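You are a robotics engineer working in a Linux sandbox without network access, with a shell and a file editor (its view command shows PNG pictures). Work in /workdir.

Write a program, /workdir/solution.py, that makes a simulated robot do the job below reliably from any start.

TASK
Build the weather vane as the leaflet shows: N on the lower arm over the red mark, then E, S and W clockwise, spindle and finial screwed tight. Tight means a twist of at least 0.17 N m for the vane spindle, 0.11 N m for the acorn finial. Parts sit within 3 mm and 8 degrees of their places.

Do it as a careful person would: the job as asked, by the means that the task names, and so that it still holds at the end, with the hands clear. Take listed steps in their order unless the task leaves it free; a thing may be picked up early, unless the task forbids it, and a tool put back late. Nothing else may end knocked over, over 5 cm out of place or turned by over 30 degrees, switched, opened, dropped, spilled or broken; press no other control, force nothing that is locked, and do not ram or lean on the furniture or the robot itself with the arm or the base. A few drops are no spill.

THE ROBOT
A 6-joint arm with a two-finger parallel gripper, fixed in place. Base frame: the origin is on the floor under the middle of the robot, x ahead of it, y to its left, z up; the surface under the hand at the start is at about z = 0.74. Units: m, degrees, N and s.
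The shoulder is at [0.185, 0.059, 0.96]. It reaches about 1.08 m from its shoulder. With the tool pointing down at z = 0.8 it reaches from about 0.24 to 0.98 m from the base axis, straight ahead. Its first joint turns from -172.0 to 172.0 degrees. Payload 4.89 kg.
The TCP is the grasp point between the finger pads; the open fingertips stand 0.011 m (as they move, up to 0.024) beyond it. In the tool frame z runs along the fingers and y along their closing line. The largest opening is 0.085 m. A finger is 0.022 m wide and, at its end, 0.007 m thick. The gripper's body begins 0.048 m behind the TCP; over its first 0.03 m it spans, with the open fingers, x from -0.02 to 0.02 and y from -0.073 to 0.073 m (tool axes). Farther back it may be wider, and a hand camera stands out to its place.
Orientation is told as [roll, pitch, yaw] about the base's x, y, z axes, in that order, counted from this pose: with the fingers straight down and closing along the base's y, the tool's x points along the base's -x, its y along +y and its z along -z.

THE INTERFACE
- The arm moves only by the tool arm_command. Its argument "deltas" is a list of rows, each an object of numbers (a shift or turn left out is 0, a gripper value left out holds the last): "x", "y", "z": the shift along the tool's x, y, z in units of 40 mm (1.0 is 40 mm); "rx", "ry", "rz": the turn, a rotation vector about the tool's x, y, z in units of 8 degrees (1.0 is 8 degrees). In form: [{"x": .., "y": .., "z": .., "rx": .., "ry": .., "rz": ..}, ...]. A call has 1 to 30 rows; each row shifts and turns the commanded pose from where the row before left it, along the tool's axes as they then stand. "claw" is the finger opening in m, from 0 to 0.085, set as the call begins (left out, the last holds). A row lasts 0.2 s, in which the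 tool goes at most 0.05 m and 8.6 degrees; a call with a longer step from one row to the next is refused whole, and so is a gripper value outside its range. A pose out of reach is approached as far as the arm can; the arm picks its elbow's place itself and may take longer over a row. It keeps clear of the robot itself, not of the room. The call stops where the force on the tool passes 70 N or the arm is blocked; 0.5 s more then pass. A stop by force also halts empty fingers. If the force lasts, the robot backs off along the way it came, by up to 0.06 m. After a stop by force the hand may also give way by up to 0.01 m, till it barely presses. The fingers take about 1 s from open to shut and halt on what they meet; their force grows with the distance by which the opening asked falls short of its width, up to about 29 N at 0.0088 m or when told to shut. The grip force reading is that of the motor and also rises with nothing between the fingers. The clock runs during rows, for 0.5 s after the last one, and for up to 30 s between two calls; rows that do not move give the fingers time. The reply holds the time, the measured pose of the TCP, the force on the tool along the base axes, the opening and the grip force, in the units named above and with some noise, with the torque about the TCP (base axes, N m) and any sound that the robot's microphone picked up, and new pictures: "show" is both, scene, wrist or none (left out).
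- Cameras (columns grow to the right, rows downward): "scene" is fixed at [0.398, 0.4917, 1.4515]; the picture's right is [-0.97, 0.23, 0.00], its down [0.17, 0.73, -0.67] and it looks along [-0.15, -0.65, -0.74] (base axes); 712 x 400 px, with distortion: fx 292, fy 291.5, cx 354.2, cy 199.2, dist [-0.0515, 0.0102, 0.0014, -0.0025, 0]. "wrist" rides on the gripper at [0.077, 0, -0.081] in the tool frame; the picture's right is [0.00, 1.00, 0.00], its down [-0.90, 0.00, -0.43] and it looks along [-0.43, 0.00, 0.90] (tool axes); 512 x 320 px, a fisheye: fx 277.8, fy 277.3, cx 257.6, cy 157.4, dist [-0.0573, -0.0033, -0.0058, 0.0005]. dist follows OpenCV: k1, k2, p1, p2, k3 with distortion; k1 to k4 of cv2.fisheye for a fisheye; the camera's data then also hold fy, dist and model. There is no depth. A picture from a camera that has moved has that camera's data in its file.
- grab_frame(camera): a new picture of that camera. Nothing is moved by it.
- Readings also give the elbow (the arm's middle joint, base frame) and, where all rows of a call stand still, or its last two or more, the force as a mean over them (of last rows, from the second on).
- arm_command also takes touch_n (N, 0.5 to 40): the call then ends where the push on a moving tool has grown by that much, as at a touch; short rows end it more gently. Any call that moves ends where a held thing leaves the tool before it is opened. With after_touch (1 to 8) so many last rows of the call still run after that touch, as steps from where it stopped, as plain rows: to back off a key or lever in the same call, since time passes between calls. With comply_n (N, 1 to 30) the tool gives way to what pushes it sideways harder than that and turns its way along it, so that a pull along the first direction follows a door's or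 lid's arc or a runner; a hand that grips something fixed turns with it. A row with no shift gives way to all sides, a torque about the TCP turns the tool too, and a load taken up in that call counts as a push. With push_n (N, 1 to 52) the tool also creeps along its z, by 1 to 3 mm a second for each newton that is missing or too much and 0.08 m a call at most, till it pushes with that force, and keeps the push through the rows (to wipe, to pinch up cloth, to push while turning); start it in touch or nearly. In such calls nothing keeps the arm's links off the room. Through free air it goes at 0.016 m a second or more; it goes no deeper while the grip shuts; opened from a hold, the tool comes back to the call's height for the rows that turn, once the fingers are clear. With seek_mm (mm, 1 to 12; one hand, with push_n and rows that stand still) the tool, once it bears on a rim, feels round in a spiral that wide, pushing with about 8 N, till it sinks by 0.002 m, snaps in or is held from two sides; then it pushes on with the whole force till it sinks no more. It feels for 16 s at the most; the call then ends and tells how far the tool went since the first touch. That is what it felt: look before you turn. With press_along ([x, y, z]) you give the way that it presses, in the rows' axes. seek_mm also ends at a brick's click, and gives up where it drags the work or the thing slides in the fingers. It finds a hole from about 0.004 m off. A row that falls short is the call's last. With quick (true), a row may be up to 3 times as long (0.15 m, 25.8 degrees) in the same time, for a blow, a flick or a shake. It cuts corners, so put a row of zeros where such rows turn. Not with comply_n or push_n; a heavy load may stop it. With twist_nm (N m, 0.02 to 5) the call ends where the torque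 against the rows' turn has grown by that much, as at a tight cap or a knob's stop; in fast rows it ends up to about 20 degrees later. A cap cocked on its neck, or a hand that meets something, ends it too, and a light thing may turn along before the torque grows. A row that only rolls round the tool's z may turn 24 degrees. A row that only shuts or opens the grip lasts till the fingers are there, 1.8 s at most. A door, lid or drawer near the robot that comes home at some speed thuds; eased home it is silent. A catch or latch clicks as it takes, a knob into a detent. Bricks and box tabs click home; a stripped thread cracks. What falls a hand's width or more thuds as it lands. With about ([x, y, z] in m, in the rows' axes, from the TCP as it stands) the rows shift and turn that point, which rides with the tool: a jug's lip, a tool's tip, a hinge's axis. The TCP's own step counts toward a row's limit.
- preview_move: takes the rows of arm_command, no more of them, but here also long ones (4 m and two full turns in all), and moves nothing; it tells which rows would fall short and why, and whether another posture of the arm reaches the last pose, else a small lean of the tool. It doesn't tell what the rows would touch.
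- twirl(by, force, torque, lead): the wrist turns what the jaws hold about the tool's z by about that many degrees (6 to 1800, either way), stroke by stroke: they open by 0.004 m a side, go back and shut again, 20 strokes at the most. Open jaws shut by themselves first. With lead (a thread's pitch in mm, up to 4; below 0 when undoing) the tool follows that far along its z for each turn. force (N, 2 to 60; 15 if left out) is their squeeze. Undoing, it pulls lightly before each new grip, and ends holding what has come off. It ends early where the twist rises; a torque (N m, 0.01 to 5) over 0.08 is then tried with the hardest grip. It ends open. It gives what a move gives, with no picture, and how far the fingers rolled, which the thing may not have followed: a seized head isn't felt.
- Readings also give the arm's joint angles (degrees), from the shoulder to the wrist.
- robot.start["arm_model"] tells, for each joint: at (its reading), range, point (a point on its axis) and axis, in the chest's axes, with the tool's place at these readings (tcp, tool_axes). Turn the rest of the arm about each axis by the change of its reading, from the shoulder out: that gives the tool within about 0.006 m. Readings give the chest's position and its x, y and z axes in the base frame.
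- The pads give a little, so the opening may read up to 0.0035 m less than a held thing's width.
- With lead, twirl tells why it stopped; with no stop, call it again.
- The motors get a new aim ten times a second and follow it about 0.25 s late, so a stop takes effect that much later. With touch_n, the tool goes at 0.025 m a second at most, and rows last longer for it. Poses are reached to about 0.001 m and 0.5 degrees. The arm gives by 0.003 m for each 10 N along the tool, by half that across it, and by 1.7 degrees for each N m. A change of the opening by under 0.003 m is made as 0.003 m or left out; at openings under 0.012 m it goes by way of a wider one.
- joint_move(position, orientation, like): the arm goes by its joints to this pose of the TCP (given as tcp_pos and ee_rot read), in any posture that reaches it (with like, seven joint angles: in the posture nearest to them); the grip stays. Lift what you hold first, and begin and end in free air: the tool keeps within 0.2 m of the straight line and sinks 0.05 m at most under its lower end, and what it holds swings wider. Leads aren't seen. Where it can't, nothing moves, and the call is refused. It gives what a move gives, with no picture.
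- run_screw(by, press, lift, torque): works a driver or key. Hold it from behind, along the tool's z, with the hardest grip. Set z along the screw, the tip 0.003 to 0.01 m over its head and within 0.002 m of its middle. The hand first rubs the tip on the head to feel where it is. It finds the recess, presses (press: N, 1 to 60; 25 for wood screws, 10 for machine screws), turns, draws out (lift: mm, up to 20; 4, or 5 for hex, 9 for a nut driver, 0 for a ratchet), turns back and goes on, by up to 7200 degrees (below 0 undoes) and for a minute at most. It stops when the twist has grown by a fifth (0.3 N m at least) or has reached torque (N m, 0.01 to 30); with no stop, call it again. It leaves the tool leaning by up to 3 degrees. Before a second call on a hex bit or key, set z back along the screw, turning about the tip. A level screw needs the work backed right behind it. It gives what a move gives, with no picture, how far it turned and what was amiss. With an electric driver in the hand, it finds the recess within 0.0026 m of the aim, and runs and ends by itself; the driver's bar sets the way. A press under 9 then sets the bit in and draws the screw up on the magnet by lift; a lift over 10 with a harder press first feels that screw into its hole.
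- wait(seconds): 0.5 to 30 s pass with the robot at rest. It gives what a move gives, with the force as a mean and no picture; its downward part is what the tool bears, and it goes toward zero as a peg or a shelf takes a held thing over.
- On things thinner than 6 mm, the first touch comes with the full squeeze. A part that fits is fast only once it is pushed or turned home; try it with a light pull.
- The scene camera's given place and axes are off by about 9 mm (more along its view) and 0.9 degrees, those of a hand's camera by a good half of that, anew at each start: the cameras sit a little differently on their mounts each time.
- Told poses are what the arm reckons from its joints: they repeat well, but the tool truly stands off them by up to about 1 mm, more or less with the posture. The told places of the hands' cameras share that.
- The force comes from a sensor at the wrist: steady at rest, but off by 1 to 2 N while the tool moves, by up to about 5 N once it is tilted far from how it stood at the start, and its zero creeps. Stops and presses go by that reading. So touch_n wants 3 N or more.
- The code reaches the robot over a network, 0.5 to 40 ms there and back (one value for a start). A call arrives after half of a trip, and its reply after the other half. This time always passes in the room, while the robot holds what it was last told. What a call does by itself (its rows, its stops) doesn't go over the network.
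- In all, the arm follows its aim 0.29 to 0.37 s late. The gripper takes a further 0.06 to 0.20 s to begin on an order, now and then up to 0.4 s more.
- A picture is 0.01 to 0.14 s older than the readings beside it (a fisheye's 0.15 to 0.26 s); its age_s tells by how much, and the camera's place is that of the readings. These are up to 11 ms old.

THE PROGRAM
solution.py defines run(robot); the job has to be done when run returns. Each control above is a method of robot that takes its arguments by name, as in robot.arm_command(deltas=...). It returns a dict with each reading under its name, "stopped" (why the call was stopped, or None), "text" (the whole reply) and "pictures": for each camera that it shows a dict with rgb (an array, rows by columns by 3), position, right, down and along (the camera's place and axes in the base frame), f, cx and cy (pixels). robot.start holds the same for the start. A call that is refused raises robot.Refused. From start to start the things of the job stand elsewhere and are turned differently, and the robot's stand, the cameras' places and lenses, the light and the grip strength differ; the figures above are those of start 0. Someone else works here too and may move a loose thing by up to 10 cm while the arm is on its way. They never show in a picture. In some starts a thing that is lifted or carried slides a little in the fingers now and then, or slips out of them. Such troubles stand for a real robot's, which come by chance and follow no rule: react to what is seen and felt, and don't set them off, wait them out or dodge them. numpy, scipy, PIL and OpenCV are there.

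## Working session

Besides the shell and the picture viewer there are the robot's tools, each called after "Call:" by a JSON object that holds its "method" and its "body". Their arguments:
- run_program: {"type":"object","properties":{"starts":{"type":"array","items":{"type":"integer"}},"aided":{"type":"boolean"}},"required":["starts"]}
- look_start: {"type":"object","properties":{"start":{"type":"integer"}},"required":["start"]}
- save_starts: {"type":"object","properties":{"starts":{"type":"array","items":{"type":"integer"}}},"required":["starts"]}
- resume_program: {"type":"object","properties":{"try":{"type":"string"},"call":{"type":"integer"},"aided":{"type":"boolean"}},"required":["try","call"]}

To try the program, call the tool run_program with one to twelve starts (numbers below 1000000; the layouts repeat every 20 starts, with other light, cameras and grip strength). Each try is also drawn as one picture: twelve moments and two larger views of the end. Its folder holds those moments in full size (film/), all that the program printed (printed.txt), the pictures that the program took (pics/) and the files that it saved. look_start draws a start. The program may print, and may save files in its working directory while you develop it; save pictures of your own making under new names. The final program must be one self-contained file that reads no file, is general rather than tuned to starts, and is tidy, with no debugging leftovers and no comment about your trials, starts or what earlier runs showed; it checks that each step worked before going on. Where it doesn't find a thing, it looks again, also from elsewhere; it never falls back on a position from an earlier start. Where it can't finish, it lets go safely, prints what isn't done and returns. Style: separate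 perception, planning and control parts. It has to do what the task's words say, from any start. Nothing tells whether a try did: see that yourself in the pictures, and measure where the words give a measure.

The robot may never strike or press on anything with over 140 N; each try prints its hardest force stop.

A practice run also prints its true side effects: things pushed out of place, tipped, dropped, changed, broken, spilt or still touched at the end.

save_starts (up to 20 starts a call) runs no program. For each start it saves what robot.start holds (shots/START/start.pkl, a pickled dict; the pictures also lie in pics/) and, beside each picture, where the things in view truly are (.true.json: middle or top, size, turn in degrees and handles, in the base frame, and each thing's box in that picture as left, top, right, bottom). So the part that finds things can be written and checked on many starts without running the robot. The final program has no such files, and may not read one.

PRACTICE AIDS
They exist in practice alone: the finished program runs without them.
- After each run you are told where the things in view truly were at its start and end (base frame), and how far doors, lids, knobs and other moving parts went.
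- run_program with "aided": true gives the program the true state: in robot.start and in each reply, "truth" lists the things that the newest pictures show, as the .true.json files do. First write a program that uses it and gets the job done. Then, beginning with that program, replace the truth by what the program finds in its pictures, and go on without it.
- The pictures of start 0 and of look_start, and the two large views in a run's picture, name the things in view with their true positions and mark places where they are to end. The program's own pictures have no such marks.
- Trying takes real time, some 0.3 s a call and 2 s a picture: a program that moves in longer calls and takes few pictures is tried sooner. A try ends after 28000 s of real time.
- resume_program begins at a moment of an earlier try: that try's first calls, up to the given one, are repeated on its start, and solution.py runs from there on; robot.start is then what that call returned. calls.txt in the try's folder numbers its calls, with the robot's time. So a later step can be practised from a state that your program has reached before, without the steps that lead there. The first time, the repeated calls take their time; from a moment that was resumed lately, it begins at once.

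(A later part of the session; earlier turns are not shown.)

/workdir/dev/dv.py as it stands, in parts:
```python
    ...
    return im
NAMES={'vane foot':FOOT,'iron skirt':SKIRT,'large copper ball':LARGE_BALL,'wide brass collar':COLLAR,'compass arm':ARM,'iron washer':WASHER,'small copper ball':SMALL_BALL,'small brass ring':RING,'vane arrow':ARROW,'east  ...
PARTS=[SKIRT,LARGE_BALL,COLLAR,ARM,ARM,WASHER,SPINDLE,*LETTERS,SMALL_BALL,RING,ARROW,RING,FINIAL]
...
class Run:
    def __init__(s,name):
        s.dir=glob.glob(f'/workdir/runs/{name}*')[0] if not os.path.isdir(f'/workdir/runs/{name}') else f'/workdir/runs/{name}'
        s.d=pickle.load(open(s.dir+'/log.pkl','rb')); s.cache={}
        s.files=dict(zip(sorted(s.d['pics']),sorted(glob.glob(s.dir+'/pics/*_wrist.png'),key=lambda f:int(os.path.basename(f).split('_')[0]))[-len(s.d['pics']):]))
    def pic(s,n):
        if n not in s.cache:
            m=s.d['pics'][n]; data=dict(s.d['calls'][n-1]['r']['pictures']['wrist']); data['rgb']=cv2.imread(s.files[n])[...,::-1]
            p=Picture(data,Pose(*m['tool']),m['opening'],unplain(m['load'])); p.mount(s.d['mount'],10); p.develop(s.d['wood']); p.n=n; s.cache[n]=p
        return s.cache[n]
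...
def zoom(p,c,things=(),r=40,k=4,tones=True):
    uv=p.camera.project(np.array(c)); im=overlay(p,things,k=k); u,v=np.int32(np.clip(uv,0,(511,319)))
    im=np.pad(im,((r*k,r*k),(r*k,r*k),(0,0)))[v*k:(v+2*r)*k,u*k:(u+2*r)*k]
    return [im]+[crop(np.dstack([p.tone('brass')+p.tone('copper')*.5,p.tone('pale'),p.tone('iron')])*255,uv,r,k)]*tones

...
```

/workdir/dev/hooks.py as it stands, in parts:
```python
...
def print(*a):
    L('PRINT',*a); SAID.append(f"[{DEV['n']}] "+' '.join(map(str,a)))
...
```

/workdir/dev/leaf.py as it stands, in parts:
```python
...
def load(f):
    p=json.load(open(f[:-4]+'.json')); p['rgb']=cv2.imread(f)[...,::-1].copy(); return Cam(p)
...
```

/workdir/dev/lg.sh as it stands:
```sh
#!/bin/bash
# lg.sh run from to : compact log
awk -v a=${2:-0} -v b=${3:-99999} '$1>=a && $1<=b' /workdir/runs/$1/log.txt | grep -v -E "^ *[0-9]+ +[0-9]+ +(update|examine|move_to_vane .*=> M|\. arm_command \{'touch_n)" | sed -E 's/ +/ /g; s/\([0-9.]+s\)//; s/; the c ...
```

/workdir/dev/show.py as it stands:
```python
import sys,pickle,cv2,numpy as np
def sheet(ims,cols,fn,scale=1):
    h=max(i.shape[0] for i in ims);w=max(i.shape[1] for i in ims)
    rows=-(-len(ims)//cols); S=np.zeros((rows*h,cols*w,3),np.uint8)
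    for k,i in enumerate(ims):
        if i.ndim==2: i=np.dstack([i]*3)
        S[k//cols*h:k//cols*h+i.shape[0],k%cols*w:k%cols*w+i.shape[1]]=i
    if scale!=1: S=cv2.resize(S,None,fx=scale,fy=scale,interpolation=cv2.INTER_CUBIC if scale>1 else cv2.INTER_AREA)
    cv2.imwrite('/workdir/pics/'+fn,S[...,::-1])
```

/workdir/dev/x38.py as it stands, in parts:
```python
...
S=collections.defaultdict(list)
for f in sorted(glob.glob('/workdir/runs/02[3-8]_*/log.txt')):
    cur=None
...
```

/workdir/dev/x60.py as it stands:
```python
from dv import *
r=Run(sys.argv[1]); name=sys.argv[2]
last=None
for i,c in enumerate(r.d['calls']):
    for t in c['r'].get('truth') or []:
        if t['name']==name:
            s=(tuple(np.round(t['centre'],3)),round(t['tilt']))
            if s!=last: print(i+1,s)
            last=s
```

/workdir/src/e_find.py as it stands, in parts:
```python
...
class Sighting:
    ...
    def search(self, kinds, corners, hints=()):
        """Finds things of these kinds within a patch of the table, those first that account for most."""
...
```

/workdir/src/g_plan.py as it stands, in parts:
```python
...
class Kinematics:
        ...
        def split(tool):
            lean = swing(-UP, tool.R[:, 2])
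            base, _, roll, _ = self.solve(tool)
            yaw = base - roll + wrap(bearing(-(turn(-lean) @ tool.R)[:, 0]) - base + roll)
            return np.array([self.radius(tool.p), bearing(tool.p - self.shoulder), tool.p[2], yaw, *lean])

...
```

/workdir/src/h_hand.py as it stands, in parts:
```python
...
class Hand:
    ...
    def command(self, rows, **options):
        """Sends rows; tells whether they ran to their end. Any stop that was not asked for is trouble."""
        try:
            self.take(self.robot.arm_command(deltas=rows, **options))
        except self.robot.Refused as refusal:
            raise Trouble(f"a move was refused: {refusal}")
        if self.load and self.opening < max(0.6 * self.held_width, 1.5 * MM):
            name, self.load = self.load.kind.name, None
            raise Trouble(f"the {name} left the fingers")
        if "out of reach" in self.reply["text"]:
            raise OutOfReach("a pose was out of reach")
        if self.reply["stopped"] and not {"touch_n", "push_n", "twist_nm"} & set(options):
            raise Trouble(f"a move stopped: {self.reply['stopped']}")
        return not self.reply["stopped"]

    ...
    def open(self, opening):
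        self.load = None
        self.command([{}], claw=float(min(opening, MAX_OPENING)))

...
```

```bash
cd /workdir/dev; export OMP_NUM_THREADS=1; cat > x62.py <<'E'
from dv import *
import re
INV={v.name:k for k,v in NAMES.items()}
seen=set()
for d in sorted(glob.glob('/workdir/runs/0*')):
    if not os.path.exists(d+'/log.pkl') or not os.path.exists(d+'/log.txt'): continue
    L=open(d+'/log.txt').read().splitlines()
    ev=[(int(l.split()[0]),re.search(r'the (.*) left the fingers',l.split(':',1)[1]).group(1)) for l in L if 'PRINT' in l and 'left the fingers' in l]
    if not ev: continue
    inj=[int(l.split()[0]) for l in L if 'INJECT' in l]
    try: D=pickle.load(open(d+'/log.pkl','rb'))
    except Exception as e: continue
    C=D['calls']
    for n,kind in ev:
        if kind not in INV or n>len(C): continue
        p=np.array(C[n-1]['r']['tcp_pos']); T=[];foot=None
        for c in C[:n+14]:
            for t in c['r'].get('truth') or []:
                if t['name']=='vane foot': foot=np.array(t['centre'])
        before=[t for c in C[max(0,n-40):n-1] for t in c['r'].get('truth') or [] if t['name']==INV[kind]]
        for c in C[n+1:n+10]:
            cand=[t for t in c['r'].get('truth') or [] if t['name']==INV[kind]]
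            if cand: T=cand
        if not T or foot is None: print(os.path.basename(d),n,kind,'?'); continue
        if len(T)>1: T=sorted(T,key=lambda t:sum(np.linalg.norm(np.subtract(t['centre'],b['centre']))<.002 for b in before))
        c=np.array(T[0]['centre'])
        print(f"{os.path.basename(d):13s} {n:4d} {'inj' if any(0<=n-i<4 for i in inj) else 'nat'} {kind:18s} hand r{np.hypot(*(p-foot)[:2])*1000:4.0f} h{(p[2]-.74)*1000:4.0f} -> r{np.hypot(*(c-foot)[:2])*1000:4.0f} h{(c[2]-.74)*1000:5.0f} tilt{T[0]['tilt']:4.0f} went{np.hypot(*(c-p)[:2])*1000:4.0f}", '  <<<<' if c[2]<.73 or (c[2]>.80 and np.hypot(*(c-foot)[:2])>.004) else '')
E
python3 x62.py > x62.txt; wc -l x62.txt; cat x62.txt | cut -c1-110
```

```text
106 x62.txt
017_start4     168 nat compass arm        hand r 443 h 101 -> r 441 h   11 tilt  90 went  25 
019_start4      87 nat iron skirt         hand r   2 h 170 -> r  34 h   24 tilt   2 went  32 
020_start1     238 nat iron washer        hand r 129 h 172 -> r 173 h    4 tilt   0 went  44 
023_start13    183 nat compass arm        hand r 509 h  51 -> r   0 h  102 tilt   0 went 509 
023_start13    416 nat letter W           hand r 255 h  99 -> r 253 h   40 tilt   0 went   2 
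023_start13    477 nat small brass ring   hand r 208 h 136 -> r 209 h    4 tilt   0 went   6 
023_start4      89 nat iron skirt         hand r 151 h 181 -> r 157 h   11 tilt   0 went   8 
023_start4     133 nat large copper ball  hand r  21 h 174 -> r  70 h   33 tilt   0 went  50 
023_start7     347 nat letter W           hand r 405 h  98 -> r 407 h   40 tilt   0 went   2 
024_start0     121 inj wide brass collar  hand r   1 h 131 -> r   0 h   84 tilt   0 went   1 
024_start0     150 inj small copper ball  hand r 122 h  71 -> r 112 h   14 tilt 180 went  48 
024_start1     108 inj large copper ball  hand r   1 h 155 -> r   0 h   55 tilt   0 went   1 
024_start10    223 inj iron washer        hand r   0 h 169 -> r   1 h  112 tilt   0 went   1 
024_start10    254 inj spindle            hand r 234 h 200 -> r 233 h   54 tilt   0 went   1 
024_start10    414 inj small copper ball  hand r 244 h  94 -> r 294 h   14 tilt 180 went  56 
024_start10    512 inj small brass ring   hand r 361 h  40 -> r 360 h    4 tilt   0 went   1 
024_start10    832 nat acorn finial       hand r 348 h  72 -> r 325 h   12 tilt  83 went  33 
024_start18    109 inj large copper ball  hand r 358 h 162 -> r 492 h   21 tilt   0 went 146 
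024_start18    394 inj letter S           hand r 138 h 168 -> r 156 h   23 tilt  49 went  21 
024_start2     159 inj compass arm        hand r 239 h 158 -> r 238 h   22 tilt   0 went   1 
024_start2     323 inj letter S           hand r 121 h 249 -> r 138 h -737 tilt  90 went  20   <<<<
024_start8     105 inj large copper ball  hand r 362 h 149 -> r 317 h   21 tilt 180 went  73 
024_start8     173 inj vane arrow         hand r 352 h  58 -> r 342 h    9 tilt  90 went  11 
024_start8     296 inj spindle            hand r  70 h 204 -> r  69 h   65 tilt   0 went   1   <<<<
024_start9     148 inj small copper ball  hand r 156 h  96 -> r 170 h   16 tilt 141 went  59 
024_start9     227 inj compass arm        hand r 373 h 182 -> r 366 h   13 tilt   1 went   9 
024_start9     285 inj iron washer        hand r  97 h 195 -> r  97 h    4 tilt   0 went   0 
024_start9     454 inj letter W           hand r  58 h 324 -> r  57 h  139 tilt   0 went   0   <<<<
025_start0     461 inj small brass ring   hand r   0 h 238 -> r   1 h  178 tilt   0 went   1 
025_start0     485 inj vane arrow         hand r  90 h 257 -> r 159 h   29 tilt   1 went  92 
025_start0     534 inj small brass ring   hand r 340 h 182 -> r 339 h    4 tilt   0 went   1 
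025_start21    167 inj compass arm        hand r 269 h 116 -> r 270 h   10 tilt   0 went   1 
025_start21    380 nat letter W           hand r 237 h  99 -> r 237 h   40 tilt   0 went   0 
025_start21    453 nat small brass ring   hand r 187 h 221 -> r 187 h    4 tilt   0 went   0 
025_start21 542 acorn finial ?
025_start22    135 inj large copper ball  hand r   0 h 151 -> r   1 h   55 tilt   0 went   1 
025_start22    161 inj wide brass collar  hand r 310 h  43 -> r 310 h    8 tilt   0 went   0 
025_start22    449 inj small brass ring   hand r 203 h 214 -> r 205 h   28 tilt   0 went   2 
025_start28    107 inj large copper ball  hand r   0 h 150 -> r   1 h   55 tilt   0 went   1 
025_start28    302 inj iron washer        hand r   1 h 161 -> r   1 h  112 tilt   0 went   1 
025_start28    445 inj letter W           hand r 231 h 274 -> r 384 h    3 tilt  90 went 211 
025_start28    541 nat letter W           hand r 233 h  44 -> r 238 h    3 tilt  90 went  14 
025_start28    561 nat letter W           hand r 235 h  44 -> r 240 h    3 tilt  90 went  14 
025_start29    118 inj wide brass collar  hand r 412 h 139 -> r 441 h    7 tilt 180 went  35 
025_start29    136 nat wide brass collar  hand r 440 h  44 -> r 441 h    7 tilt 180 went   2 
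025_start29    264 inj iron washer        hand r   2 h 147 -> r   1 h  112 tilt   0 went   2 
025_start29    507 inj small brass ring   hand r 299 h 117 -> r 322 h    4 tilt   0 went  32 
025_start38    238 inj iron washer        hand r  22 h 173 -> r  22 h  109 tilt  20 went   1   <<<<
025_start39    450 inj small brass ring   hand r   0 h 249 -> r   0 h  178 tilt   0 went   0 
025_start39 536 acorn finial ?
025_start6      85 nat iron skirt         hand r 343 h 122 -> r 343 h   11 tilt   0 went   1 
025_start6     155 inj wide brass collar  hand r  98 h 135 -> r  98 h    8 tilt   0 went   0 
025_start6     265 inj iron washer        hand r   0 h 154 -> r   1 h  112 tilt   0 went   1 
027_start49     75 nat iron skirt         hand r 141 h 168 -> r 189 h   11 tilt   0 went  49 
027_start49    185 nat compass arm        hand r 337 h 149 -> r 386 h   10 tilt   0 went  49 
027_start49    230 nat compass arm        hand r 424 h  53 -> r   1 h  102 tilt   0 went 425 
027_start50    112 nat large copper ball  hand r  55 h 170 -> r 211 h   24 tilt 141 went 179 
027_start50    219 nat large copper ball  hand r 237 h  66 -> r 236 h   23 tilt  80 went  22 
027_start52    337 nat letter N           hand r 172 h 176 -> r 192 h   31 tilt   0 went  22 
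027_start56    148 nat wide brass collar  hand r 166 h  45 -> r 173 h    8 tilt   0 went   7 
028_start60     92 nat iron skirt         hand r 244 h 149 -> r 233 h   11 tilt   0 went  11 
028_start60    150 inj large copper ball  hand r 269 h 139 -> r 281 h   24 tilt  39 went  15 
028_start60    193 nat large copper ball  hand r 331 h 129 -> r 340 h   21 tilt   0 went  11 
028_start60    266 nat small copper ball  hand r 130 h  52 -> r 132 h   14 tilt   0 went   1 
028_start60    295 nat small copper ball  hand r 209 h  71 -> r 155 h   16 tilt  59 went  61 
028_start60    427 inj vane arrow         hand r 522 h  64 -> r 543 h   36 tilt   0 went  21 
028_start60    771 inj small copper ball  hand r 233 h 183 -> r 180 h   14 tilt   0 went  98 
028_start61    113 inj large copper ball  hand r   1 h 135 -> r   0 h   55 tilt   0 went   1 
028_start61    435 inj small copper ball  hand r 233 h 246 -> r 329 h   14 tilt   0 went 101 
028_start61    532 inj small brass ring   hand r  24 h 295 -> r  58 h   16 tilt 180 went  34 
028_start62    106 inj large copper ball  hand r   1 h 140 -> r   0 h   55 tilt   0 went   1 
028_start62    183 inj compass arm        hand r  93 h 175 -> r 127 h   10 tilt   0 went  34 
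028_start62    444 inj small copper ball  hand r   2 h 255 -> r   0 h  160 tilt   0 went   2 
028_start62    488 nat vane arrow         hand r 307 h 111 -> r 319 h   28 tilt   0 went  22 
028_start63    103 inj large copper ball  hand r  93 h 174 -> r 137 h   23 tilt  75 went 198 
028_start63    594 inj small copper ball  hand r  94 h 263 -> r 485 h -726 tilt   0 went 395   <<<<
028_start64    114 inj large copper ball  hand r   0 h 124 -> r   1 h   55 tilt   0 went   1 
028_start64    397 inj letter W           hand r  54 h 324 -> r  55 h  139 tilt   0 went   0   <<<<
028_start64    470 inj small copper ball  hand r   0 h 254 -> r   0 h  160 tilt   0 went   0 
028_start65    107 inj large copper ball  hand r  49 h 174 -> r  51 h   34 tilt   8 went   3 
028_start65    231 nat small brass ring   hand r 428 h  59 -> r 427 h    4 tilt   0 went   1 
028_start65    329 inj compass arm        hand r 290 h  45 -> r   0 h  102 tilt   0 went 290 
028_start65    602 inj small copper ball  hand r  71 h 264 -> r  72 h  114 tilt   0 went   2   <<<<
030_start71     92 nat iron skirt         hand r 183 h 138 -> r 178 h   11 tilt   0 went   5 
030_start73     85 nat iron skirt         hand r 196 h 126 -> r 197 h   11 tilt   0 went   2 
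030_start73    396 nat letter E           hand r 396 h  99 -> r 395 h   40 tilt   0 went   1 
032_start74    121 inj wide brass collar  hand r 247 h  40 -> r 246 h    8 tilt   0 went   1 
032_start74    182 inj acorn finial       hand r 119 h  45 -> r 118 h   12 tilt  83 went   2 
032_start74    298 inj spindle            hand r 382 h 201 -> r 382 h   54 tilt   0 went   0 
032_start75    154 inj compass arm        hand r 286 h  57 -> r 286 h   22 tilt   0 went   0 
032_start75    554 inj letter N           hand r 216 h 168 -> r 235 h    3 tilt  90 went  78 
032_start75    600 inj letter S           hand r  27 h 324 -> r  28 h  139 tilt   0 went   2   <<<<
032_start76     91 inj iron skirt         hand r   1 h 127 -> r   1 h   23 tilt   0 went   1 
032_start76    213 nat compass arm        hand r  52 h 173 -> r 116 h   10 tilt   0 went  74 
032_start77    488 inj vane arrow         hand r 306 h 191 -> r 318 h   40 tilt   0 went  21 
032_start77    511 nat vane arrow         hand r  79 h 269 -> r 182 h    9 tilt  90 went 105 
032_start78    157 inj vane arrow         hand r 409 h  64 -> r 370 h    9 tilt  90 went  39 
032_start78    578 inj small brass ring   hand r 366 h 213 -> r 359 h   10 tilt  90 went   9 
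032_start79     93 inj iron skirt         hand r   0 h 150 -> r   1 h   23 tilt   0 went   2 
032_start79    179 inj compass arm        hand r  53 h 167 -> r  54 h   22 tilt   0 went   1 
032_start79    538 inj letter W           hand r 134 h 274 -> r 154 h    3 tilt  90 went  29 
032_start82    146 inj compass arm        hand r 260 h 157 -> r 260 h   22 tilt   0 went   1 
032_start82    349 inj letter E           hand r 105 h 213 -> r 105 h  136 tilt   0 went   1   <<<<
032_start82    426 inj small brass ring   hand r   1 h 222 -> r   0 h  178 tilt   0 went   1 
032_start83    475 inj small copper ball  hand r   7 h 273 -> r  48 h   28 tilt 141 went  41 
032_start83    602 inj vane arrow         hand r 347 h 227 -> r 357 h   29 tilt   1 went  26 
```

```bash
cd /workdir; cat src/e_find* src/f_bench*
```

```text
class Map:
    """A patch of the table seen from above: the pictures' tones, laid on level planes and averaged."""

    def __init__(self, pictures, masks, corners, cell):
        self.pictures, self.masks, self.cell = pictures, masks, cell
        self.low = np.min(corners, axis=0)[:2]
        self.shape = tuple(np.int32(np.ptp(corners, axis=0)[:2] / cell / 4 + 1) * 4)
        self.layers = {}

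    def places(self, cells):
        return self.low + np.asarray(cells) * self.cell

    def layer(self, tone, height):
        """The tone's mean at a height over the table; one half where nothing was seen."""
        if (tone, height) not in self.layers:
            coarse = self.places(np.moveaxis(np.indices(np.array(self.shape) // 4), 0, 2) * 4 + 1.5)
            points = np.dstack([coarse, np.full(coarse.shape[:2], TABLE_Z + height)])
            total, weights = np.full(self.shape, 0.005, np.float32), np.full(self.shape, 0.01, np.float32)
            for picture, mask in zip(self.pictures, self.masks):
                nearness = (0.4 / np.linalg.norm(points - picture.camera.pose.p, axis=2)) ** 4
                pixels = cv2.resize(np.float32(picture.camera.project(points)), self.shape[::-1])
                weight = cv2.remap(mask, pixels, None, cv2.INTER_LINEAR) * cv2.resize(nearness, self.shape[::-1])
                total += weight * cv2.remap(picture.tone(tone), pixels, None, cv2.INTER_LINEAR)
                weights += weight
            self.layers[tone, height] = total / weights
        return self.layers[tone, height]

    def from_front(self, places, yaw):
        """Whether a board at these places would turn its face to the robot and to the cameras."""
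        eye = np.mean([picture.camera.pose.p[:2] for picture in self.pictures], axis=0)
        return np.minimum(unit(places) @ heading(yaw + 90)[:2], unit(places - eye) @ heading(yaw + 90)[:2]) > 0.3

    def matches(self, kind, rest, table, count):
        """The resting poses on the table whose probes meet the tones best."""
        anchor, offsets, heights, weights = probes(kind, rest, self.cell)
        levels, level_of = np.unique(heights, return_inverse=True)
        border = int(np.linalg.norm(offsets, axis=1).max()) + 2
        layers = np.stack([self.layer(kind.tone, height) for height in levels])
        stride = 2 if kind.radius > 0.03 else 1
        seeds = np.argwhere(cv2.dilate(np.uint8(layers.max(0) > 0.55), disc(3))[::stride, ::stride]) * stride
        seeds = seeds[inside(table, self.places(seeds), 0.0)]
        if not len(seeds):
            return []
        layers = np.pad(layers, ((0, 0), (border, border), (border, border)), constant_values=0.5)
        step = np.clip(np.degrees(2 * self.cell / kind.radius), 2.5, 15)
        yaws = [0.0] if kind.round and rest % 180 == 0 else np.arange(0, 360, step)
        starts, scores = np.ravel_multi_index((0 * seeds[:, 0], *(seeds + border).T), layers.shape), []
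        for yaw in yaws:
            cells = np.int32(np.round(offsets @ turn(UP * yaw)[:2, :2].T))
            steps = (level_of * layers.shape[1] + cells[:, 0]) * layers.shape[2] + cells[:, 1]
            scores.append(layers.ravel()[starts[:, None] + steps] @ weights)
            if kind is LEAFLET:
                scores[-1] *= self.from_front(self.places(seeds), yaw)
        best, score, found = np.argmax(scores, axis=0), np.max(scores, axis=0), []
        while len(found) < count and score.max() > 0.12:
            i = np.argmax(score)
            place = self.places(seeds[i]) - turn(UP * yaws[best[i]])[:2, :2] @ anchor
            found.append((score[i], kind.resting(rest, place, yaws[best[i]])))
            score[np.linalg.norm(seeds - seeds[i], axis=1) * self.cell < 0.025] = 0
        return found


@lru_cache(maxsize=None)
def probes(kind, rest, cell):
    """Test points in and around a resting part: their anchor, offsets from it in cells, heights and weights."""
    pose, half = kind.resting(rest).raised(-TABLE_Z), int(kind.radius / cell) + 6
    clouds, sections = [pose(skin(piece, kind.spacing)) for piece in kind.pieces], []
    for height in np.array([4, 12, 22, 35, 50, 70, 95, 150, 210]) * MM:
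        section = np.zeros((2 * half, 2 * half), np.uint8)
        for cloud in clouds:
            slab = cloud[abs(cloud[:, 2] - height) < max(kind.spacing, 3.5 * MM), 1::-1]
            if len(slab):
                cv2.fillPoly(section, [cv2.convexHull(np.int32((slab / cell + half) * 16))], 1, shift=4)
        around = cv2.dilate(section, disc(4)) - cv2.dilate(section, disc(2))
        sections.append([np.insert(np.argwhere(mask) - float(half), 2, height, axis=1) for mask in (section, around)])
    solid, around = (np.vstack(part) for part in zip(*sections))
    solid, around = (part[np.linspace(0, len(part) - 1, 90, dtype=int)] for part in (solid, around))
    anchor = solid[np.argmin(np.hypot(solid[:, 0], solid[:, 1])), :2]
    both = np.vstack([solid, around])
    return anchor * cell, both[:, :2] - anchor, both[:, 2], np.repeat(np.float32([1, -1]) / 90, 90)


def inside(polygon, points, margin):
    """Which points lie at least a margin inside a convex polygon."""
    sides = ConvexHull(polygon).equations
    return (np.asarray(points)[..., :2] @ sides[:, :2].T + sides[:, 2]).max(axis=-1) < -margin


def find_table(pictures, start):
    """The outline of the wooden top that lies nearest to the hand's start."""
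    top = Map(pictures, [p.free for p in pictures], [start[:2] - 1.1, start[:2] + 1.1], 4 * MM)
    wood = cv2.morphologyEx(np.uint8(top.layer("wood", 0.0) > 0.65), cv2.MORPH_CLOSE, disc(4))
    wood = cv2.morphologyEx(wood, cv2.MORPH_OPEN, disc(6))
    _, labels, stats, _ = cv2.connectedComponentsWithStats(wood)
    cells = np.argwhere((labels > 0) & (stats[labels, cv2.CC_STAT_AREA] * top.cell ** 2 > 0.08))
    if not len(cells):
        return None
    nearest = cells[np.argmin(np.linalg.norm(top.places(cells) - start[:2], axis=1))]
    return top.places(cv2.convexHull(np.int32(np.argwhere(labels == labels[tuple(nearest)])))[:, 0])


@dataclass
class Verdict:
    """The share of a thing that is in view, how much more of its tone lies within its outline than around it, the
    share of its outline that lies on edges, and how much of the pictures it accounts for."""
    in_view: float
    contrast: float
    support: float
    merit: float

    def bears_out(self, kind):
        return self.contrast > 0.28 and self.merit > 0 and (self.support > 0.45 or not kind.grips)


class Sighting:
    """What a set of pictures shows, as its things are accounted for one by one."""

    def __init__(self, pictures, table, known):
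        self.pictures, self.table, self.known = pictures, table, []
        self.tops = [np.zeros(p.shape, np.uint8) for p in pictures]
        self.claims = [{"iron": 1 - paint(p.shape, [(None, p.camera.project(rim(table)))])} for p in pictures]
        for thing in known:
            self.account_for(thing)

    def account_for(self, thing):
        self.known.append(thing)
        for picture, top, claims in zip(self.pictures, self.tops, self.claims):
            if not picture.faces(thing):
                continue
            for loop in contours(picture.camera, thing.kind.pieces, thing.pose, 12):
                covered = cv2.dilate(paint(picture.shape, [loop]), disc(8 if thing.kind is LEAFLET else 2))
                np.maximum(top, covered * np.uint8(np.clip((loop[0][:, 2].max() - TABLE_Z) / MM, 0, 255)), out=top)
                claims[thing.kind.tone] = claims.get(thing.kind.tone, 0) | covered

    def mask(self, index, tone, height):
        """The pixels of a picture in which something new of that tone and at that height would show."""
        lower = self.tops[index] < int(np.clip((height - TABLE_Z) / MM, 1, 255))
        return self.pictures[index].free * lower * (self.claims[index].get(tone, 0) == 0)

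    def best_views(self, thing, count=6):
        """The indices of the pictures that show most of a thing."""
        points, ranked = thing.cloud[::len(thing.kind.cloud) // 40 + 1], []
        for i, p in enumerate(self.pictures):
            share = sample(p.free, p.camera.project(points)).mean() if p.faces(thing) else 0.0
            if share > 0.3:
                ranked.append((share / np.linalg.norm(thing.middle - p.camera.pose.p), i))
        return [i for _, i in sorted(ranked, reverse=True)[:count]]

    def judge(self, thing):
        """Weighs a thing against the pictures."""
        kind, sums, size = thing.kind, np.zeros(8), 0.0
        matt = Thing(replace(kind, pieces=kind.pieces[:len(kind.pieces) - kind.polished]), thing.pose)
        for i in self.best_views(thing):
            picture = self.pictures[i]
            mask, own = self.mask(i, kind.tone, thing.middle[2]), picture.tone(kind.tone)
            loops = contours(picture.camera, kind.pieces, thing.pose, 6)
            whole, solid = paint(picture.shape, loops), paint(picture.shape, loops[:len(matt.kind.pieces)]) > 0
            around = cv2.dilate(whole, disc(5)) > cv2.dilate(whole, disc(2))
            bare = np.maximum(picture.tone("wood"), self.claims[i].get("pale", 0))[solid] * (kind.tone != "pale")
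            votes = mask[whole > 0] @ own[whole > 0] - mask[solid] @ ((1 - own[solid]) * (0.3 + 0.7 * bare))
            size += votes * (np.linalg.norm(thing.middle - picture.camera.pose.p) / picture.camera.focal[0]) ** 2
            _, _, offset, strength, length = edge_offsets(picture, matt, 3, mask)
            sums += (mask[solid] @ own[solid], max(mask[solid].sum(), 0.4 * picture.free[solid].sum()),
                     mask[around] @ own[around], mask[around].sum(),
                     length @ (np.minimum(2 * strength, 1) * ramp(-abs(offset), -1.6, -0.8)), length.sum(),
                     mask[solid].sum(), solid.sum())
        within, around, support, in_view = sums[0::2] / np.maximum(sums[1::2], 1.0)
        return Verdict(in_view, within - around, support, size * (0.1 + support))

    def settled(self, thing):
        """The thing in its nearest rest: on the table, in the rack, or on the plate or fixture under its middle."""
        kind, height = thing.kind, 0.0
        for base in self.known if kind.radius < 0.06 else ():
            slab = base.pose(base.kind.pieces[0])
            if base.kind in (FOOT, *FIXTURES) and inside(slab[:, :2], thing.middle, 0.0):
                height = slab[:, 2].max() - TABLE_Z
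        if kind in LETTERS and thing.rest == 0 and (height > 0.02 or all(t.kind is not RACK for t in self.known)):
            height = RACK_SLOTS[0].p[2]
        return Thing(kind, kind.resting(thing.rest, thing.middle, thing.pose.yaw).raised(height))

    def fitted(self, thing, slack, reaches):
        views = self.best_views(thing)
        masks = [self.mask(i, thing.kind.tone, thing.middle[2]) for i in views]
        return fit(thing, [self.pictures[i] for i in views], slack, reaches, masks)[0]

    def has_prop(self, thing):
        return any(np.linalg.norm(other.cloud - thing.middle, axis=1).min() < thing.kind.radius
                   for other in self.known if other.kind is not LEAFLET)

    def refine(self, thing, reaches=(5, 3, 2)):
        """Fits a loose thing to the edges. It is taken to be at rest, unless they show it propped up on something."""
        kind = thing.kind
        if kind.grips:
            propped = kind.radius > 0.1 or self.has_prop(thing)
            thing = self.fitted(thing, (0.01, 0.01, 0.008, 6.0 * propped, 6.0 * propped, 10.0), reaches)
            level, reaches = self.settled(thing), reaches[-1:]
            steep = thing.pose.gap(level.pose)[1] > 15
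            possible = thing.bottom > TABLE_Z - 4 * MM if steep else thing.middle[2] > level.middle[2]
            if possible and (steep or propped) and np.median(abs(thing.cloud - level.cloud)[:, 2]) > 3 * MM:
                return thing
        return self.fitted(self.settled(thing), (0.01, 0.01, 0, 0, 0, 10.0), reaches)

    def aimed(self, ball):
        """A ball as it lies by its bore."""
        views = self.best_views(ball)
        masks = [self.mask(i, ball.kind.tone, ball.middle[2]) for i in views]
        tilt, yaw = aim_of_bore(ball, [self.pictures[i] for i in views], masks)
        pose = ball.kind.resting(tilt, ball.middle, yaw).raised(ball.bottom - TABLE_Z)
        return self.fitted(Thing(ball.kind, pose), (0.003, 0.003, 0, 0, 0, 0), (3, 2))

    def tumbled(self, kind, corners):
        """Guesses at a part that lies anyhow, where the pictures agree on tone that nothing else accounts for."""
        votes = [cv2.GaussianBlur(self.mask(i, kind.tone, TABLE_Z + 0.25) * (p.tone(kind.tone) - 0.5), (0, 0), 1)
                 for i, p in enumerate(self.pictures)]
        (x0, y0), (x1, y1) = np.min(corners, axis=0), np.max(corners, axis=0)
        grid = np.mgrid[x0:x1:0.006, y0:y1:0.006, TABLE_Z + 0.003:TABLE_Z + 0.2:0.006].reshape(3, -1).T
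        grid = grid[inside(self.table, grid, 0.0)]
        grid = grid[sum(sample(vote, p.camera.project(grid)) for vote, p in zip(votes, self.pictures)) > 0.75]
        if len(grid) < 4:
            return []
        middle = grid[np.argmax(cKDTree(grid).query_ball_point(grid, 0.7 * kind.radius, return_length=True))]
        views = [(self.pictures[i].camera, votes[i]) for i in self.best_views(Thing(RING, Pose(middle)))]
        guesses = [self.fitted(Thing(kind, pose), (0.01,) * 3 + (20.0,) * 3, (5, 4, 3, 3, 2, 2))
                   for pose in distinct(climb(kind, middle, views)[:120])[:12]]
        return [guess for guess in map(self.refine, guesses) if self.judge(guess).support > 0.7]

    def search(self, kinds, corners, hints=()):
        """Finds things of these kinds within a patch of the table, those first that account for most."""
        wanted, found, cell = list(kinds), [], 6 * MM if LEAFLET in kinds else 2 * MM
        while wanted:
            guesses, maps = [], {}
            for kind in dict.fromkeys(wanted):
                if kind.tone not in maps:
                    masks = [self.mask(i, kind.tone, TABLE_Z + 0.03) for i in range(len(self.pictures))]
                    maps[kind.tone] = Map(self.pictures, masks, corners, cell)
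                matches = [m for rest in kind.rests for m in maps[kind.tone].matches(kind, rest, self.table, 7)]
                best = max((score for score, _ in matches), default=0.0)
                poses = [self.settled(Thing(kind, pose)).pose for score, pose in matches if score > 0.55 * best]
                poses += [hint.pose for hint in hints if hint.kind is kind or {kind, hint.kind} <= set(LETTERS)]
                if kind in LETTERS:
                    poses += [pose.turned(UP * 180, pose(kind.middle)) for pose in poses if pose.lean < 45]
                guesses += [self.refine(Thing(kind, pose)) for pose in distinct(poses)]
            taken = self.choose(guesses, wanted)
            if not taken:
                break
            found += taken
        for kind in [kind for kind in dict.fromkeys(wanted) if kind.grips]:
            found += self.choose(self.tumbled(kind, corners), wanted)
        return found

    def choose(self, guesses, wanted):
        """Takes the best guesses in turn, and strikes their kinds off the wanted list."""
        ranked, taken = [(np.inf, guess) for guess in guesses], []
        while ranked:
            _, guess = ranked.pop()
            if guess.kind not in wanted:
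                continue
            verdict = self.judge(guess)
            if not verdict.bears_out(guess.kind):
                continue
            if ranked and verdict.merit < ranked[-1][0]:
                ranked = sorted(ranked + [(verdict.merit, guess)], key=lambda entry: entry[0])
                continue
            if guess.kind.grips and verdict.support < 0.7 and self.has_prop(guess):
                rivals = self.tumbled(guess.kind, patch(guess.middle, guess.kind.radius))
                guess = max([guess] + rivals, key=lambda rival: self.judge(rival).merit)
            guess = self.refine(guess, (3, 2))
            taken.append(self.aimed(guess) if guess.kind.bore else guess)
            wanted.remove(guess.kind)
            self.account_for(taken[-1])
        return taken


def climb(kind, middle, views, count=400):
    """Scatters poses about a point and lets each climb until it covers the most votes; gives them, best first."""
    rng = np.random.default_rng(0)
    points = rng.choice(kind.cloud, 80) - kind.middle
    places, turns = np.tile(middle, (count, 1)), Rotation.random(count, rng).as_matrix()
    scores = np.full(count, -np.inf)
    for spread in np.geomspace(0.3, 0.03, 70):
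        new_places = places + rng.normal(0, 0.5 * spread * kind.radius, places.shape)
        new_turns = Rotation.from_rotvec(rng.normal(0, spread, places.shape)).as_matrix() @ turns
        cloud, new_scores = points @ new_turns.transpose(0, 2, 1) + new_places[:, None], 0.0
        for camera, votes in views:
            pixels = camera.project(cloud)
            offsets = pixels - pixels.mean(1, keepdims=True)
            area = np.sqrt(np.linalg.det(offsets.transpose(0, 2, 1) @ offsets))
            new_scores += area * (sample(votes, pixels) + 0.25 - (cloud[..., 2] < TABLE_Z - MM)).mean(1)
        better = new_scores > scores
        places[better], turns[better], scores[better] = new_places[better], new_turns[better], new_scores[better]
    return [Pose(places[i] - turns[i] @ kind.middle, turns[i]) for i in np.argsort(-scores)]


def distinct(poses):
    return [pose for i, pose in enumerate(poses)
            if not any(distance < 3 * MM and angle < 8 for distance, angle in map(pose.gap, poses[:i]))]


def patch(point, half):
    return [point[:2] - half, point[:2] + half]


def rim(polygon):
    """Points along the table's outline."""
    loop = np.vstack([np.linspace(a, b, 8) for a, b in zip(polygon, np.roll(polygon, -1, axis=0))])
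    return np.insert(loop, 2, TABLE_Z, axis=1)


class Bench:
    """What is known of the table: its outline, the things on it, and how far the vane is built."""

    def __init__(self):
        self.table, self.foot, self.facing = None, None, None
        self.fixed, self.loose, self.built = [], [], []

    def vane(self, steps=None):
        steps = self.built if steps is None else steps
        return [Thing(FOOT, self.foot)] + [step.thing(self.foot) for step in steps] if self.foot else []

    def things(self):
        return self.fixed + self.loose + self.vane()

    def missing(self):
        """The kinds of the parts that are neither built in nor seen to lie somewhere."""
        wanted = Counter(step.kind for step in STEPS if step not in self.built) + Counter(FIXTURES)
        return list((wanted - Counter(thing.kind for thing in self.loose + self.fixed)).elements())

    def nearest(self, kind, point):
        """The loose part of a kind that lies nearest to a point, or None."""
        return min((thing for thing in self.loose if thing.kind is kind),
                   key=lambda thing: np.linalg.norm(thing.middle - point), default=None)

    def sighting(self, pictures, things):
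        return Sighting(pictures, self.table, things + self.vane() + [Thing(MARK, self.foot)])

    def find_leaflet(self, pictures):
        """Finds the leaflet or fits it afresh. Its lower edge shows best, so it is slid along that to its sides."""
        sighting, known = Sighting(pictures, self.table, []), [t for t in self.fixed if t.kind is LEAFLET]
        for board in known or Sighting(pictures, self.table, []).search([LEAFLET], self.table):
            views = [pictures[i] for i in sighting.best_views(board, 8)]
            starts = [Thing(LEAFLET, board.pose * Pose(X * shift)) for shift in np.arange(-0.12, 0.13, 0.015)]
            fits = [fit(start, views, (0.01, 0.01, 0, 0, 0, 3.0), (8, 4, 2)) for start in starts]
            self.fixed = [max(fits, key=lambda pair: pair[1])[0]] + [t for t in self.fixed if t not in known]

    def find_foot(self, pictures):
        """Searches the whole table for the foot. Unless its mark shows otherwise, it has turned as little as can be."""
        leaflet = [thing for thing in self.fixed if thing.kind is LEAFLET]
        found = Sighting(pictures, self.table, leaflet).search([FOOT], self.table)
        if found:
            yaw = self.foot.yaw if self.foot else 0.0
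            self.foot = min(quarters(found[0].pose), key=lambda pose: abs(wrap(pose.yaw - yaw)))
            self.face_mark(pictures)
        return bool(found)

    def face_mark(self, pictures):
        """Takes the square foot to be turned so that its red mark lies where it is seen; gives the mark's contrast."""
        plain = Sighting(pictures, self.table, [])
        contrast, foot = max(((plain.judge(Thing(MARK, pose)).contrast, pose) for pose in quarters(self.foot)),
                             key=lambda pair: pair[0])
        if contrast > 0.25:
            self.foot = foot
        return contrast

    def track_foot(self, pictures):
        """Fits the foot afresh; tells whether the pictures show it about where it was."""
        others = self.loose + self.vane()[1:]
        masks = [picture.free * (1 - picture.covered_by(others, 3)) for picture in pictures]
        foot, support = fit(Thing(FOOT, self.foot), pictures, (0.006, 0.006, 0, 0, 0, 4.0), (9, 5, 3, 2), masks)
        if support > 0.5:
            self.foot = foot.pose
        return support > 0.5

    def update(self, pictures, corners, doubted=()):
        """Finds anew the doubted things, those that the pictures deny and those that are missing."""
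        sighting = self.sighting(pictures, [thing for thing in self.fixed if thing.kind is LEAFLET])
        for things in (self.fixed, self.loose):
            hints = [Thing(NORTH, rack.pose * slot) for rack in self.fixed if rack.kind is RACK for slot in RACK_SLOTS]
            for thing in sorted(things, key=lambda t: -t.kind.radius):
                verdict = sighting.judge(thing)
                if thing in doubted or (verdict.in_view > 0.6 and verdict.contrast < 0.1):
                    things.remove(thing)
                    hints.append(thing)
                elif thing.kind is not LEAFLET:
                    sighting.account_for(thing)
            kinds = [kind for kind in self.missing() if (kind in FIXTURES) == (things is self.fixed)]
            things += map(self.faced, sighting.search(kinds, corners, hints))
        for kind in (SKIRT, WASHER, SPINDLE):
            if kind in self.missing():
                self.loose += self.search_plate(kind, pictures)

    def search_plate(self, kind, pictures):
        """An iron part on the foot's iron plate shows only in close, slanted views, by being darker than the plate."""
        foot = self.foot
        pictures = [p for p in pictures if foot.gap(p.camera.pose)[0] < 0.33
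                    and angle_between(p.camera.pose.p - foot.p, UP) > 30
                    and angle_between(foot.p - p.camera.pose.p, p.camera.pose.R[:, 2]) < 25]
        if len(pictures) < 2:
            return []
        others = [Thing(POST, foot), Thing(MARK, foot)] + self.vane()[1:] + self.loose
        tops = [paint(p.shape, contours(p.camera, [PLATE[PLATE[:, 2] > 0]], foot)) for p in pictures]
        masks = [p.free * cv2.erode(top, disc(2)) * (1 - p.covered_by(others, 2)) for p, top in zip(pictures, tops)]
        shifts = np.array(list(product(range(-66, 67, 2), range(-66, 67, 2), [0]))) * MM @ foot.R.T
        guesses = []
        for rest in kind.rests:
            for yaw in range(0, 360, 12 if rest % 180 else 360):
                pose = kind.resting(rest, foot.p, yaw).raised(PLATE[:, 2].max())
                scores = darker_within(Thing(kind, pose), shifts, pictures, masks)
                guesses.append((scores.max() - 0.03 * bool(rest), pose.shifted(shifts[np.argmax(scores)])))
        score, pose = max(guesses, key=lambda guess: guess[0])
        return [Thing(kind, pose)] if score > 0.27 else []

    def last_look(self, thing, picture):
        """The small shift that a picture shows a part to have against its known pose, or None if it has moved."""
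        sighting = self.sighting([picture], [other for other in self.fixed + self.loose if other is not thing])
        seen, _ = fit(thing, [picture], (0.003, 0.003, 0, 0, 0, 0.0 if thing.kind.round and not thing.rest else 2.0),
                      (7, 4, 2), [sighting.mask(0, thing.kind.tone, thing.middle[2])])
        verdict = sighting.judge(seen)
        if verdict.in_view < 0.25:
            return Pose()
        if np.linalg.norm(seen.middle - thing.middle) < 4 * MM and verdict.contrast > 0.2 and verdict.support > 0.3:
            return seen.pose * thing.pose.inverse()
        return None

    def faced(self, thing):
        """The W looks alike from both sides; it is taken to face the way the other letters do."""
        if thing.kind in LETTERS and thing.pose.lean < 20 and thing.bottom > TABLE_Z + 4 * MM:
            if thing.kind is not WEST:
                self.facing = thing.pose.yaw
            elif self.facing is not None and abs(wrap(thing.pose.yaw - self.facing)) > 90:
                return Thing(WEST, thing.pose.turned(UP * 180))
        return thing

    def seen_on_vane(self, step, pictures):
        """The part as the pictures show it at or above its seat, or None."""
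        sighting, expected = Sighting(pictures, self.table, []), step.thing(self.foot)
        above = [t for t in self.vane([s for s in self.built if s != step]) if t.middle[2] > expected.middle[2]]
        masks = [picture.free * (1 - picture.covered_by(above, 2)) for picture in pictures]
        if step.kind is SKIRT:
            shifts = np.array(list(product((-MM, 0, MM), repeat=3)))
            if darker_within(expected, shifts, pictures, [picture.free for picture in pictures]).max() > 0.28:
                return expected
        starts = [Thing(step.kind, expected.pose.raised(h * MM)) for h in np.arange(0, step.entry - step.seat + 6, 6)]
        fits = [fit(start, pictures, (0.0015, 0.0015, 0.004, 0, 0, 6.0), (5, 3, 2), masks)[0] for start in starts]
        verdict, seen = max(((sighting.judge(thing), thing) for thing in fits), key=lambda pair: pair[0].merit)
        return seen if verdict.contrast > 0.3 else None
```

```bash
cd /workdir; for r in 024_start9 028_start64 028_start65 025_start38; do echo $r; grep "PRINT\|INJECT" runs/$r/log.txt | cut -c1-130; done; dev/lg.sh 032_start75 594 680 170
```

```text
024_start9
 146    320         INJECT DROP small copper ball [0.4953, -0.6384, 0.8361]
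 148    323 PRINT The compass arm: the small copper ball left the fingers.
 225    479     INJECT DROP compass arm [0.9001, -0.4141, 0.9217]
 227    481 PRINT The compass arm: the compass arm left the fingers.
 241    507 PRINT The compass arm: the compass arm is no longer where it was.
 283    596     INJECT DROP iron washer [0.4492, -0.5316, 0.9351]
 285    598 PRINT The iron washer: the iron washer left the fingers.
 452   1118     INJECT DROP letter W [0.5758, -0.4488, 1.0645]
 454   1120 PRINT The letter W: the letter W left the fingers.
 662   1481 PRINT Not finished: the letter W was not found. Still to fit: letter W, small copper ball, small brass ring, vane arro
028_start64
 112    248     INJECT DROP large copper ball [0.4521, -0.3798, 0.8635]
 114    251 PRINT The large copper ball: the large copper ball left the fingers.
 395    991     INJECT DROP letter W [0.4866, -0.3384, 1.0645]
 397    993 PRINT The letter W: the letter W left the fingers.
 468   1154     INJECT DROP small copper ball [0.4519, -0.3797, 0.9939]
 470   1157 PRINT The small copper ball: the small copper ball left the fingers.
 627   1659 PRINT The weather vane is built.
028_start65
 105    240     INJECT DROP large copper ball [0.6115, -0.3804, 0.9139]
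 107    243 PRINT The large copper ball: the large copper ball left the fingers.
 175    452 PRINT The large copper ball: it would not go home.
 231    587 PRINT The compass arm: the small brass ring left the fingers.
 284    690 PRINT The compass arm: it would not go home.
 327    800     INJECT DROP compass arm [0.3929, -0.4864, 0.785]
 329    803 PRINT The compass arm: the compass arm left the fingers.
 480   1303 PRINT The letter N: it would not go home.
 600   1585     INJECT DROP small copper ball [0.5898, -0.3884, 1.0045]
 602   1588 PRINT The small copper ball: the small copper ball left the fingers.
 620   1633 PRINT The small copper ball: the small copper ball cannot be reached.
 651   1721 PRINT The small copper ball: the small copper ball cannot be reached.
 676   1791 PRINT The small copper ball: the small copper ball cannot be reached.
 688   1824 PRINT The small copper ball: the small copper ball cannot be reached.
 719   1911 PRINT The small copper ball: the small copper ball cannot be reached.
 750   1997 PRINT The small copper ball: the small copper ball cannot be reached.
 766   2040 PRINT The small copper ball: the small copper ball cannot be reached.
 786   2093 PRINT The small copper ball: the small copper ball cannot be reached.
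 847   2267 PRINT The small copper ball: the small copper ball cannot be reached.
 878   2354 PRINT The small copper ball: the small copper ball cannot be reached.
025_start38
 236    535     INJECT DROP iron washer [0.4502, -0.4144, 0.9133]
 238    538 PRINT The iron washer: the iron washer left the fingers.
 498   1083 PRINT Not finished: the iron washer was not found. Still to fit: iron washer, spindle, letter N, letter S, letter E, l
 595 1350 . {'claw': 0.0} [0.5675, -0.0782, 0.809] w 0.0059 F [-0.5, 0.4, 0.3] 
 596 1352 insert letter S M(G(P[568.7, -77.8, 809.1]y-140.6l180 w6/24 c0.2) -> P[553.1, -382.0, 836.6]y89.8l0 s0)
 598 1359 INJECT DROP letter S [0.5786, -0.2736, 1.0642]
 599 1361 . {'claw': 0.0199} [0.5787, -0.2736, 1.0642] w 0.0201 F [-0.1, 0.4, 0.0] heard: thud
 600 1362 . {'claw': 0.0} [0.5787, -0.2736, 1.0642] w 0.0 F [-0.2, 0.4, 0.1] 
 600 1362 PRINT The letter S: the letter S left the fingers.
 600 1362 recover letter S
 602 1365 look_around [0.579, -0.274, 1.064]
 608 1376 found letter S@[609, -98, 40]y-141l20<err[28.6, 177.2, -99.4] y131 l0>
 608 1376 complete letter S
 612 1384 look_around [0.609, -0.098, 0.78]
 618 1395 look_around [0.553, -0.277, 0.74] [[0.25 -80 25] [0.25 0 25] [0.25 80 25]]
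 624 1412 look_around [0.553, -0.277, 0.74]
 630 1426 survey
 674 1500 track_foot [pic644 pic646 pic648 pic650 pic652 pic654 pic656 pic658 pic660 pic662 pic664 pic666 pic668 pic670 pic672 pic674] => True [foot@[552, -278, 62]y89l0<
 674 1500 found letter rack@[651, -13, 12]y-141l0
 674 1500 found cradle@[836, -126, 6]y44l0
 674 1500 found peg block@[494, -512, 16]y50l0
 674 1500 found vane arrow@[438, -514, 39]y145l0<err[0.5, -1.2, -1.1] y145 l0>
 674 1500 found small copper ball@[310, -598, 14]y0l0<err[0.3, -1.7, 0.0] y6 l0>
 674 1500 found acorn finial@[115, -465, 12]y-134l83
 674 1500 found letter E@[732, 53, 40]y-141l0<err[0.3, -1.1, 0.5] y-141 l0>
 674 1500 found letter W@[623, -35, 40]y38l0<err[0.3, -1.7, 0.5] y-141 l0>
 674 1500 found small brass ring@[258, -475, 4]y-0l0<err[0.2, -1.7, 0.0] y74 l0>
 674 1500 read_letters
 680 1526 found letter W@[623, -34, 40]y-141l0<err[0.1, -0.7, 0.5] y-141 l0>
 680 1526 found letter E@[732, 54, 41]y-141l0<err[0.2, -0.2, 0.5] y-141 l0>
```

```bash
cd /workdir/dev; export OMP_NUM_THREADS=1; python3 - <<'E'
from dv import *
r=Run('032_start75')
ims=[]
for n in (604,606,608,614,616,618):
    ims+=zoom(r.pic(n),[0.57,-0.276,0.87],[],r=60,k=4,tones=False)
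sheet(ims,3,'a.png')
E
python3 x60.py 032_start75 "south letter" | tail -3; grep -n "def \|^class " ../src/d_see.py; dev/lg.sh 2>/dev/null; ./lg.sh 028_start64 395 440 170
```

```text
597 ((np.float64(0.583), np.float64(-0.198), np.float64(1.034)), 0)
598 ((np.float64(0.58), np.float64(-0.274), np.float64(1.036)), 0)
599 ((np.float64(0.58), np.float64(-0.275), np.float64(0.879)), 0)
3:def ramp(values, low, high):
7:def sample(image, pixels):
16:def disc(radius):
20:def contours(camera, pieces, pose, step=3.0):
38:def paint(shape, loops):
45:class Picture:
48:    def __init__(self, data, tool, opening, load=None):
54:    def mount(self, error, margin):
65:    def covered_by(self, things, margin=1):
69:    def faces(self, thing):
74:    def develop(self, wood):
105:    def tone(self, name):
108:    def edge(self, name, pixels):
112:def local_mean(values, chosen):
120:def wood_colour(pictures):
129:def outline(picture, thing):
139:def darker_within(thing, shifts, pictures, masks):
152:def aim_of_bore(ball, pictures, masks):
168:def edge_offsets(picture, thing, reach, free):
190:def robust_step(jacobian, offset, weight, scale, prior_offset, prior_sigma):
200:def fit(thing, pictures, slack, reaches=(6, 3, 2), masks=None):
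222:def calibrate(foot, pictures):
 395 991 INJECT DROP letter W [0.4866, -0.3384, 1.0645]
 396 992 . {'claw': 0.0196} [0.4866, -0.3383, 1.0645] w 0.02 F [0.4, 1.1, 0.4] heard: thud
 397 993 . {'claw': 0.0} [0.4866, -0.3383, 1.0645] w 0.0 F [0.5, 1.2, 0.4] 
 397 993 PRINT The letter W: the letter W left the fingers.
 397 993 recover letter W
 399 996 look_around [0.487, -0.338, 1.064]
 405 1010 found letter W@[487, -337, 134]y-130l68<err[-0.1, 1.3, -5.1] y-130 l0>
 405 1010 complete letter W
 409 1021 found small brass ring@[549, -325, 4]y1l0<err[452.0, 240.7, 0.0] y-105 l0>
 409 1021 found letter W@[486, -337, 140]y-129l1<err[-0.9, 1.1, 0.5] y-130 l0>
 409 1021 pick letter W@[486, -337, 140]y-129l1<err[-0.9, 1.1, 0.5] y-130 l0> G(P[486.0, -336.8, 908.1]y50.5l180 w6/24 c0.3)
 411 1030 last_look letter W@[486, -337, 140]y-129l1<err[-0.9, 1.1, 0.5] y-130 l0> pic411 => P[6.0, 7.8, 0.0]y-1.0l0 
 413 1034 feel P[486.0, -337.4, 908.1]y49.5l180 5 => True P[485.6, -336.5, 908.1]y49.7l180[0.4, 0.7, 0.8] 
 418 1039 . {'claw': 0.0} [0.4853, -0.3377, 0.9073] w 0.0056 F [0.1, 0.4, 0.4] 
 419 1041 insert letter W M(G(P[486.0, -336.8, 908.1]y50.5l180 w6/24 c0.3) -> P[389.2, -464.8, 844.6]y-127.0l0 s0)
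 421 1046 track_foot [pic421] => True [foot@[451, -379, 62]y143l0<err[-0.6, 0.5, -0.9] y143 l0>] 
 423 1050 feel P[388.3, -463.3, 903.2]y53.1l180 4 => False P[388.3, -464.1, 917.3]y53.1l180[-0.4, -0.1, 0.3] 
 424 1070 . {'push_n': 6, 'seek_mm': 4} [0.3856, -0.4619, 0.9035] w 0.0056 F [-1.2, -0.1, 7.1] the tool went since the first touch: [-0.0028, 0.0021, -0.0009]
 430 1080 track_foot [pic428 pic430] => True [foot@[452, -380, 62]y143l0<err[0.1, -0.2, -0.9] y143 l0>] 
 430 1080 seen_on_vane letter W [pic428 pic430] => letter W@[385, -461, 135]y-128l0<err[-0.6, 0.2, -0.6] y-129 l0> 
 430 1080 on_vane letter W => letter W@[385, -461, 135]y-128l0<err[-0.6, 0.2, -0.6] y-129 l0> 
 430 1080 straighten compass arm
 434 1090 track_foot [pic432 pic434] => True [foot@[451, -380, 62]y143l0<err[-1.3, -0.3, -0.9] y143 l0>] 
 434 1090 seen_on_vane compass arm [pic432 pic434] => compass arm@[450, -381, 99]y142l0<err[-1.6, -1.0, -2.6] y142 l0> 
 434 1090 turn_of compass arm => 1.22 
 434 1090 pinch compass arm compass arm
 436 1097 feel P[367.0, -317.0, 865.9]y142.9l180 4 => True P[366.7, -317.6, 866.1]y142.8l180[0.2, 0.7, 0.8] 
```

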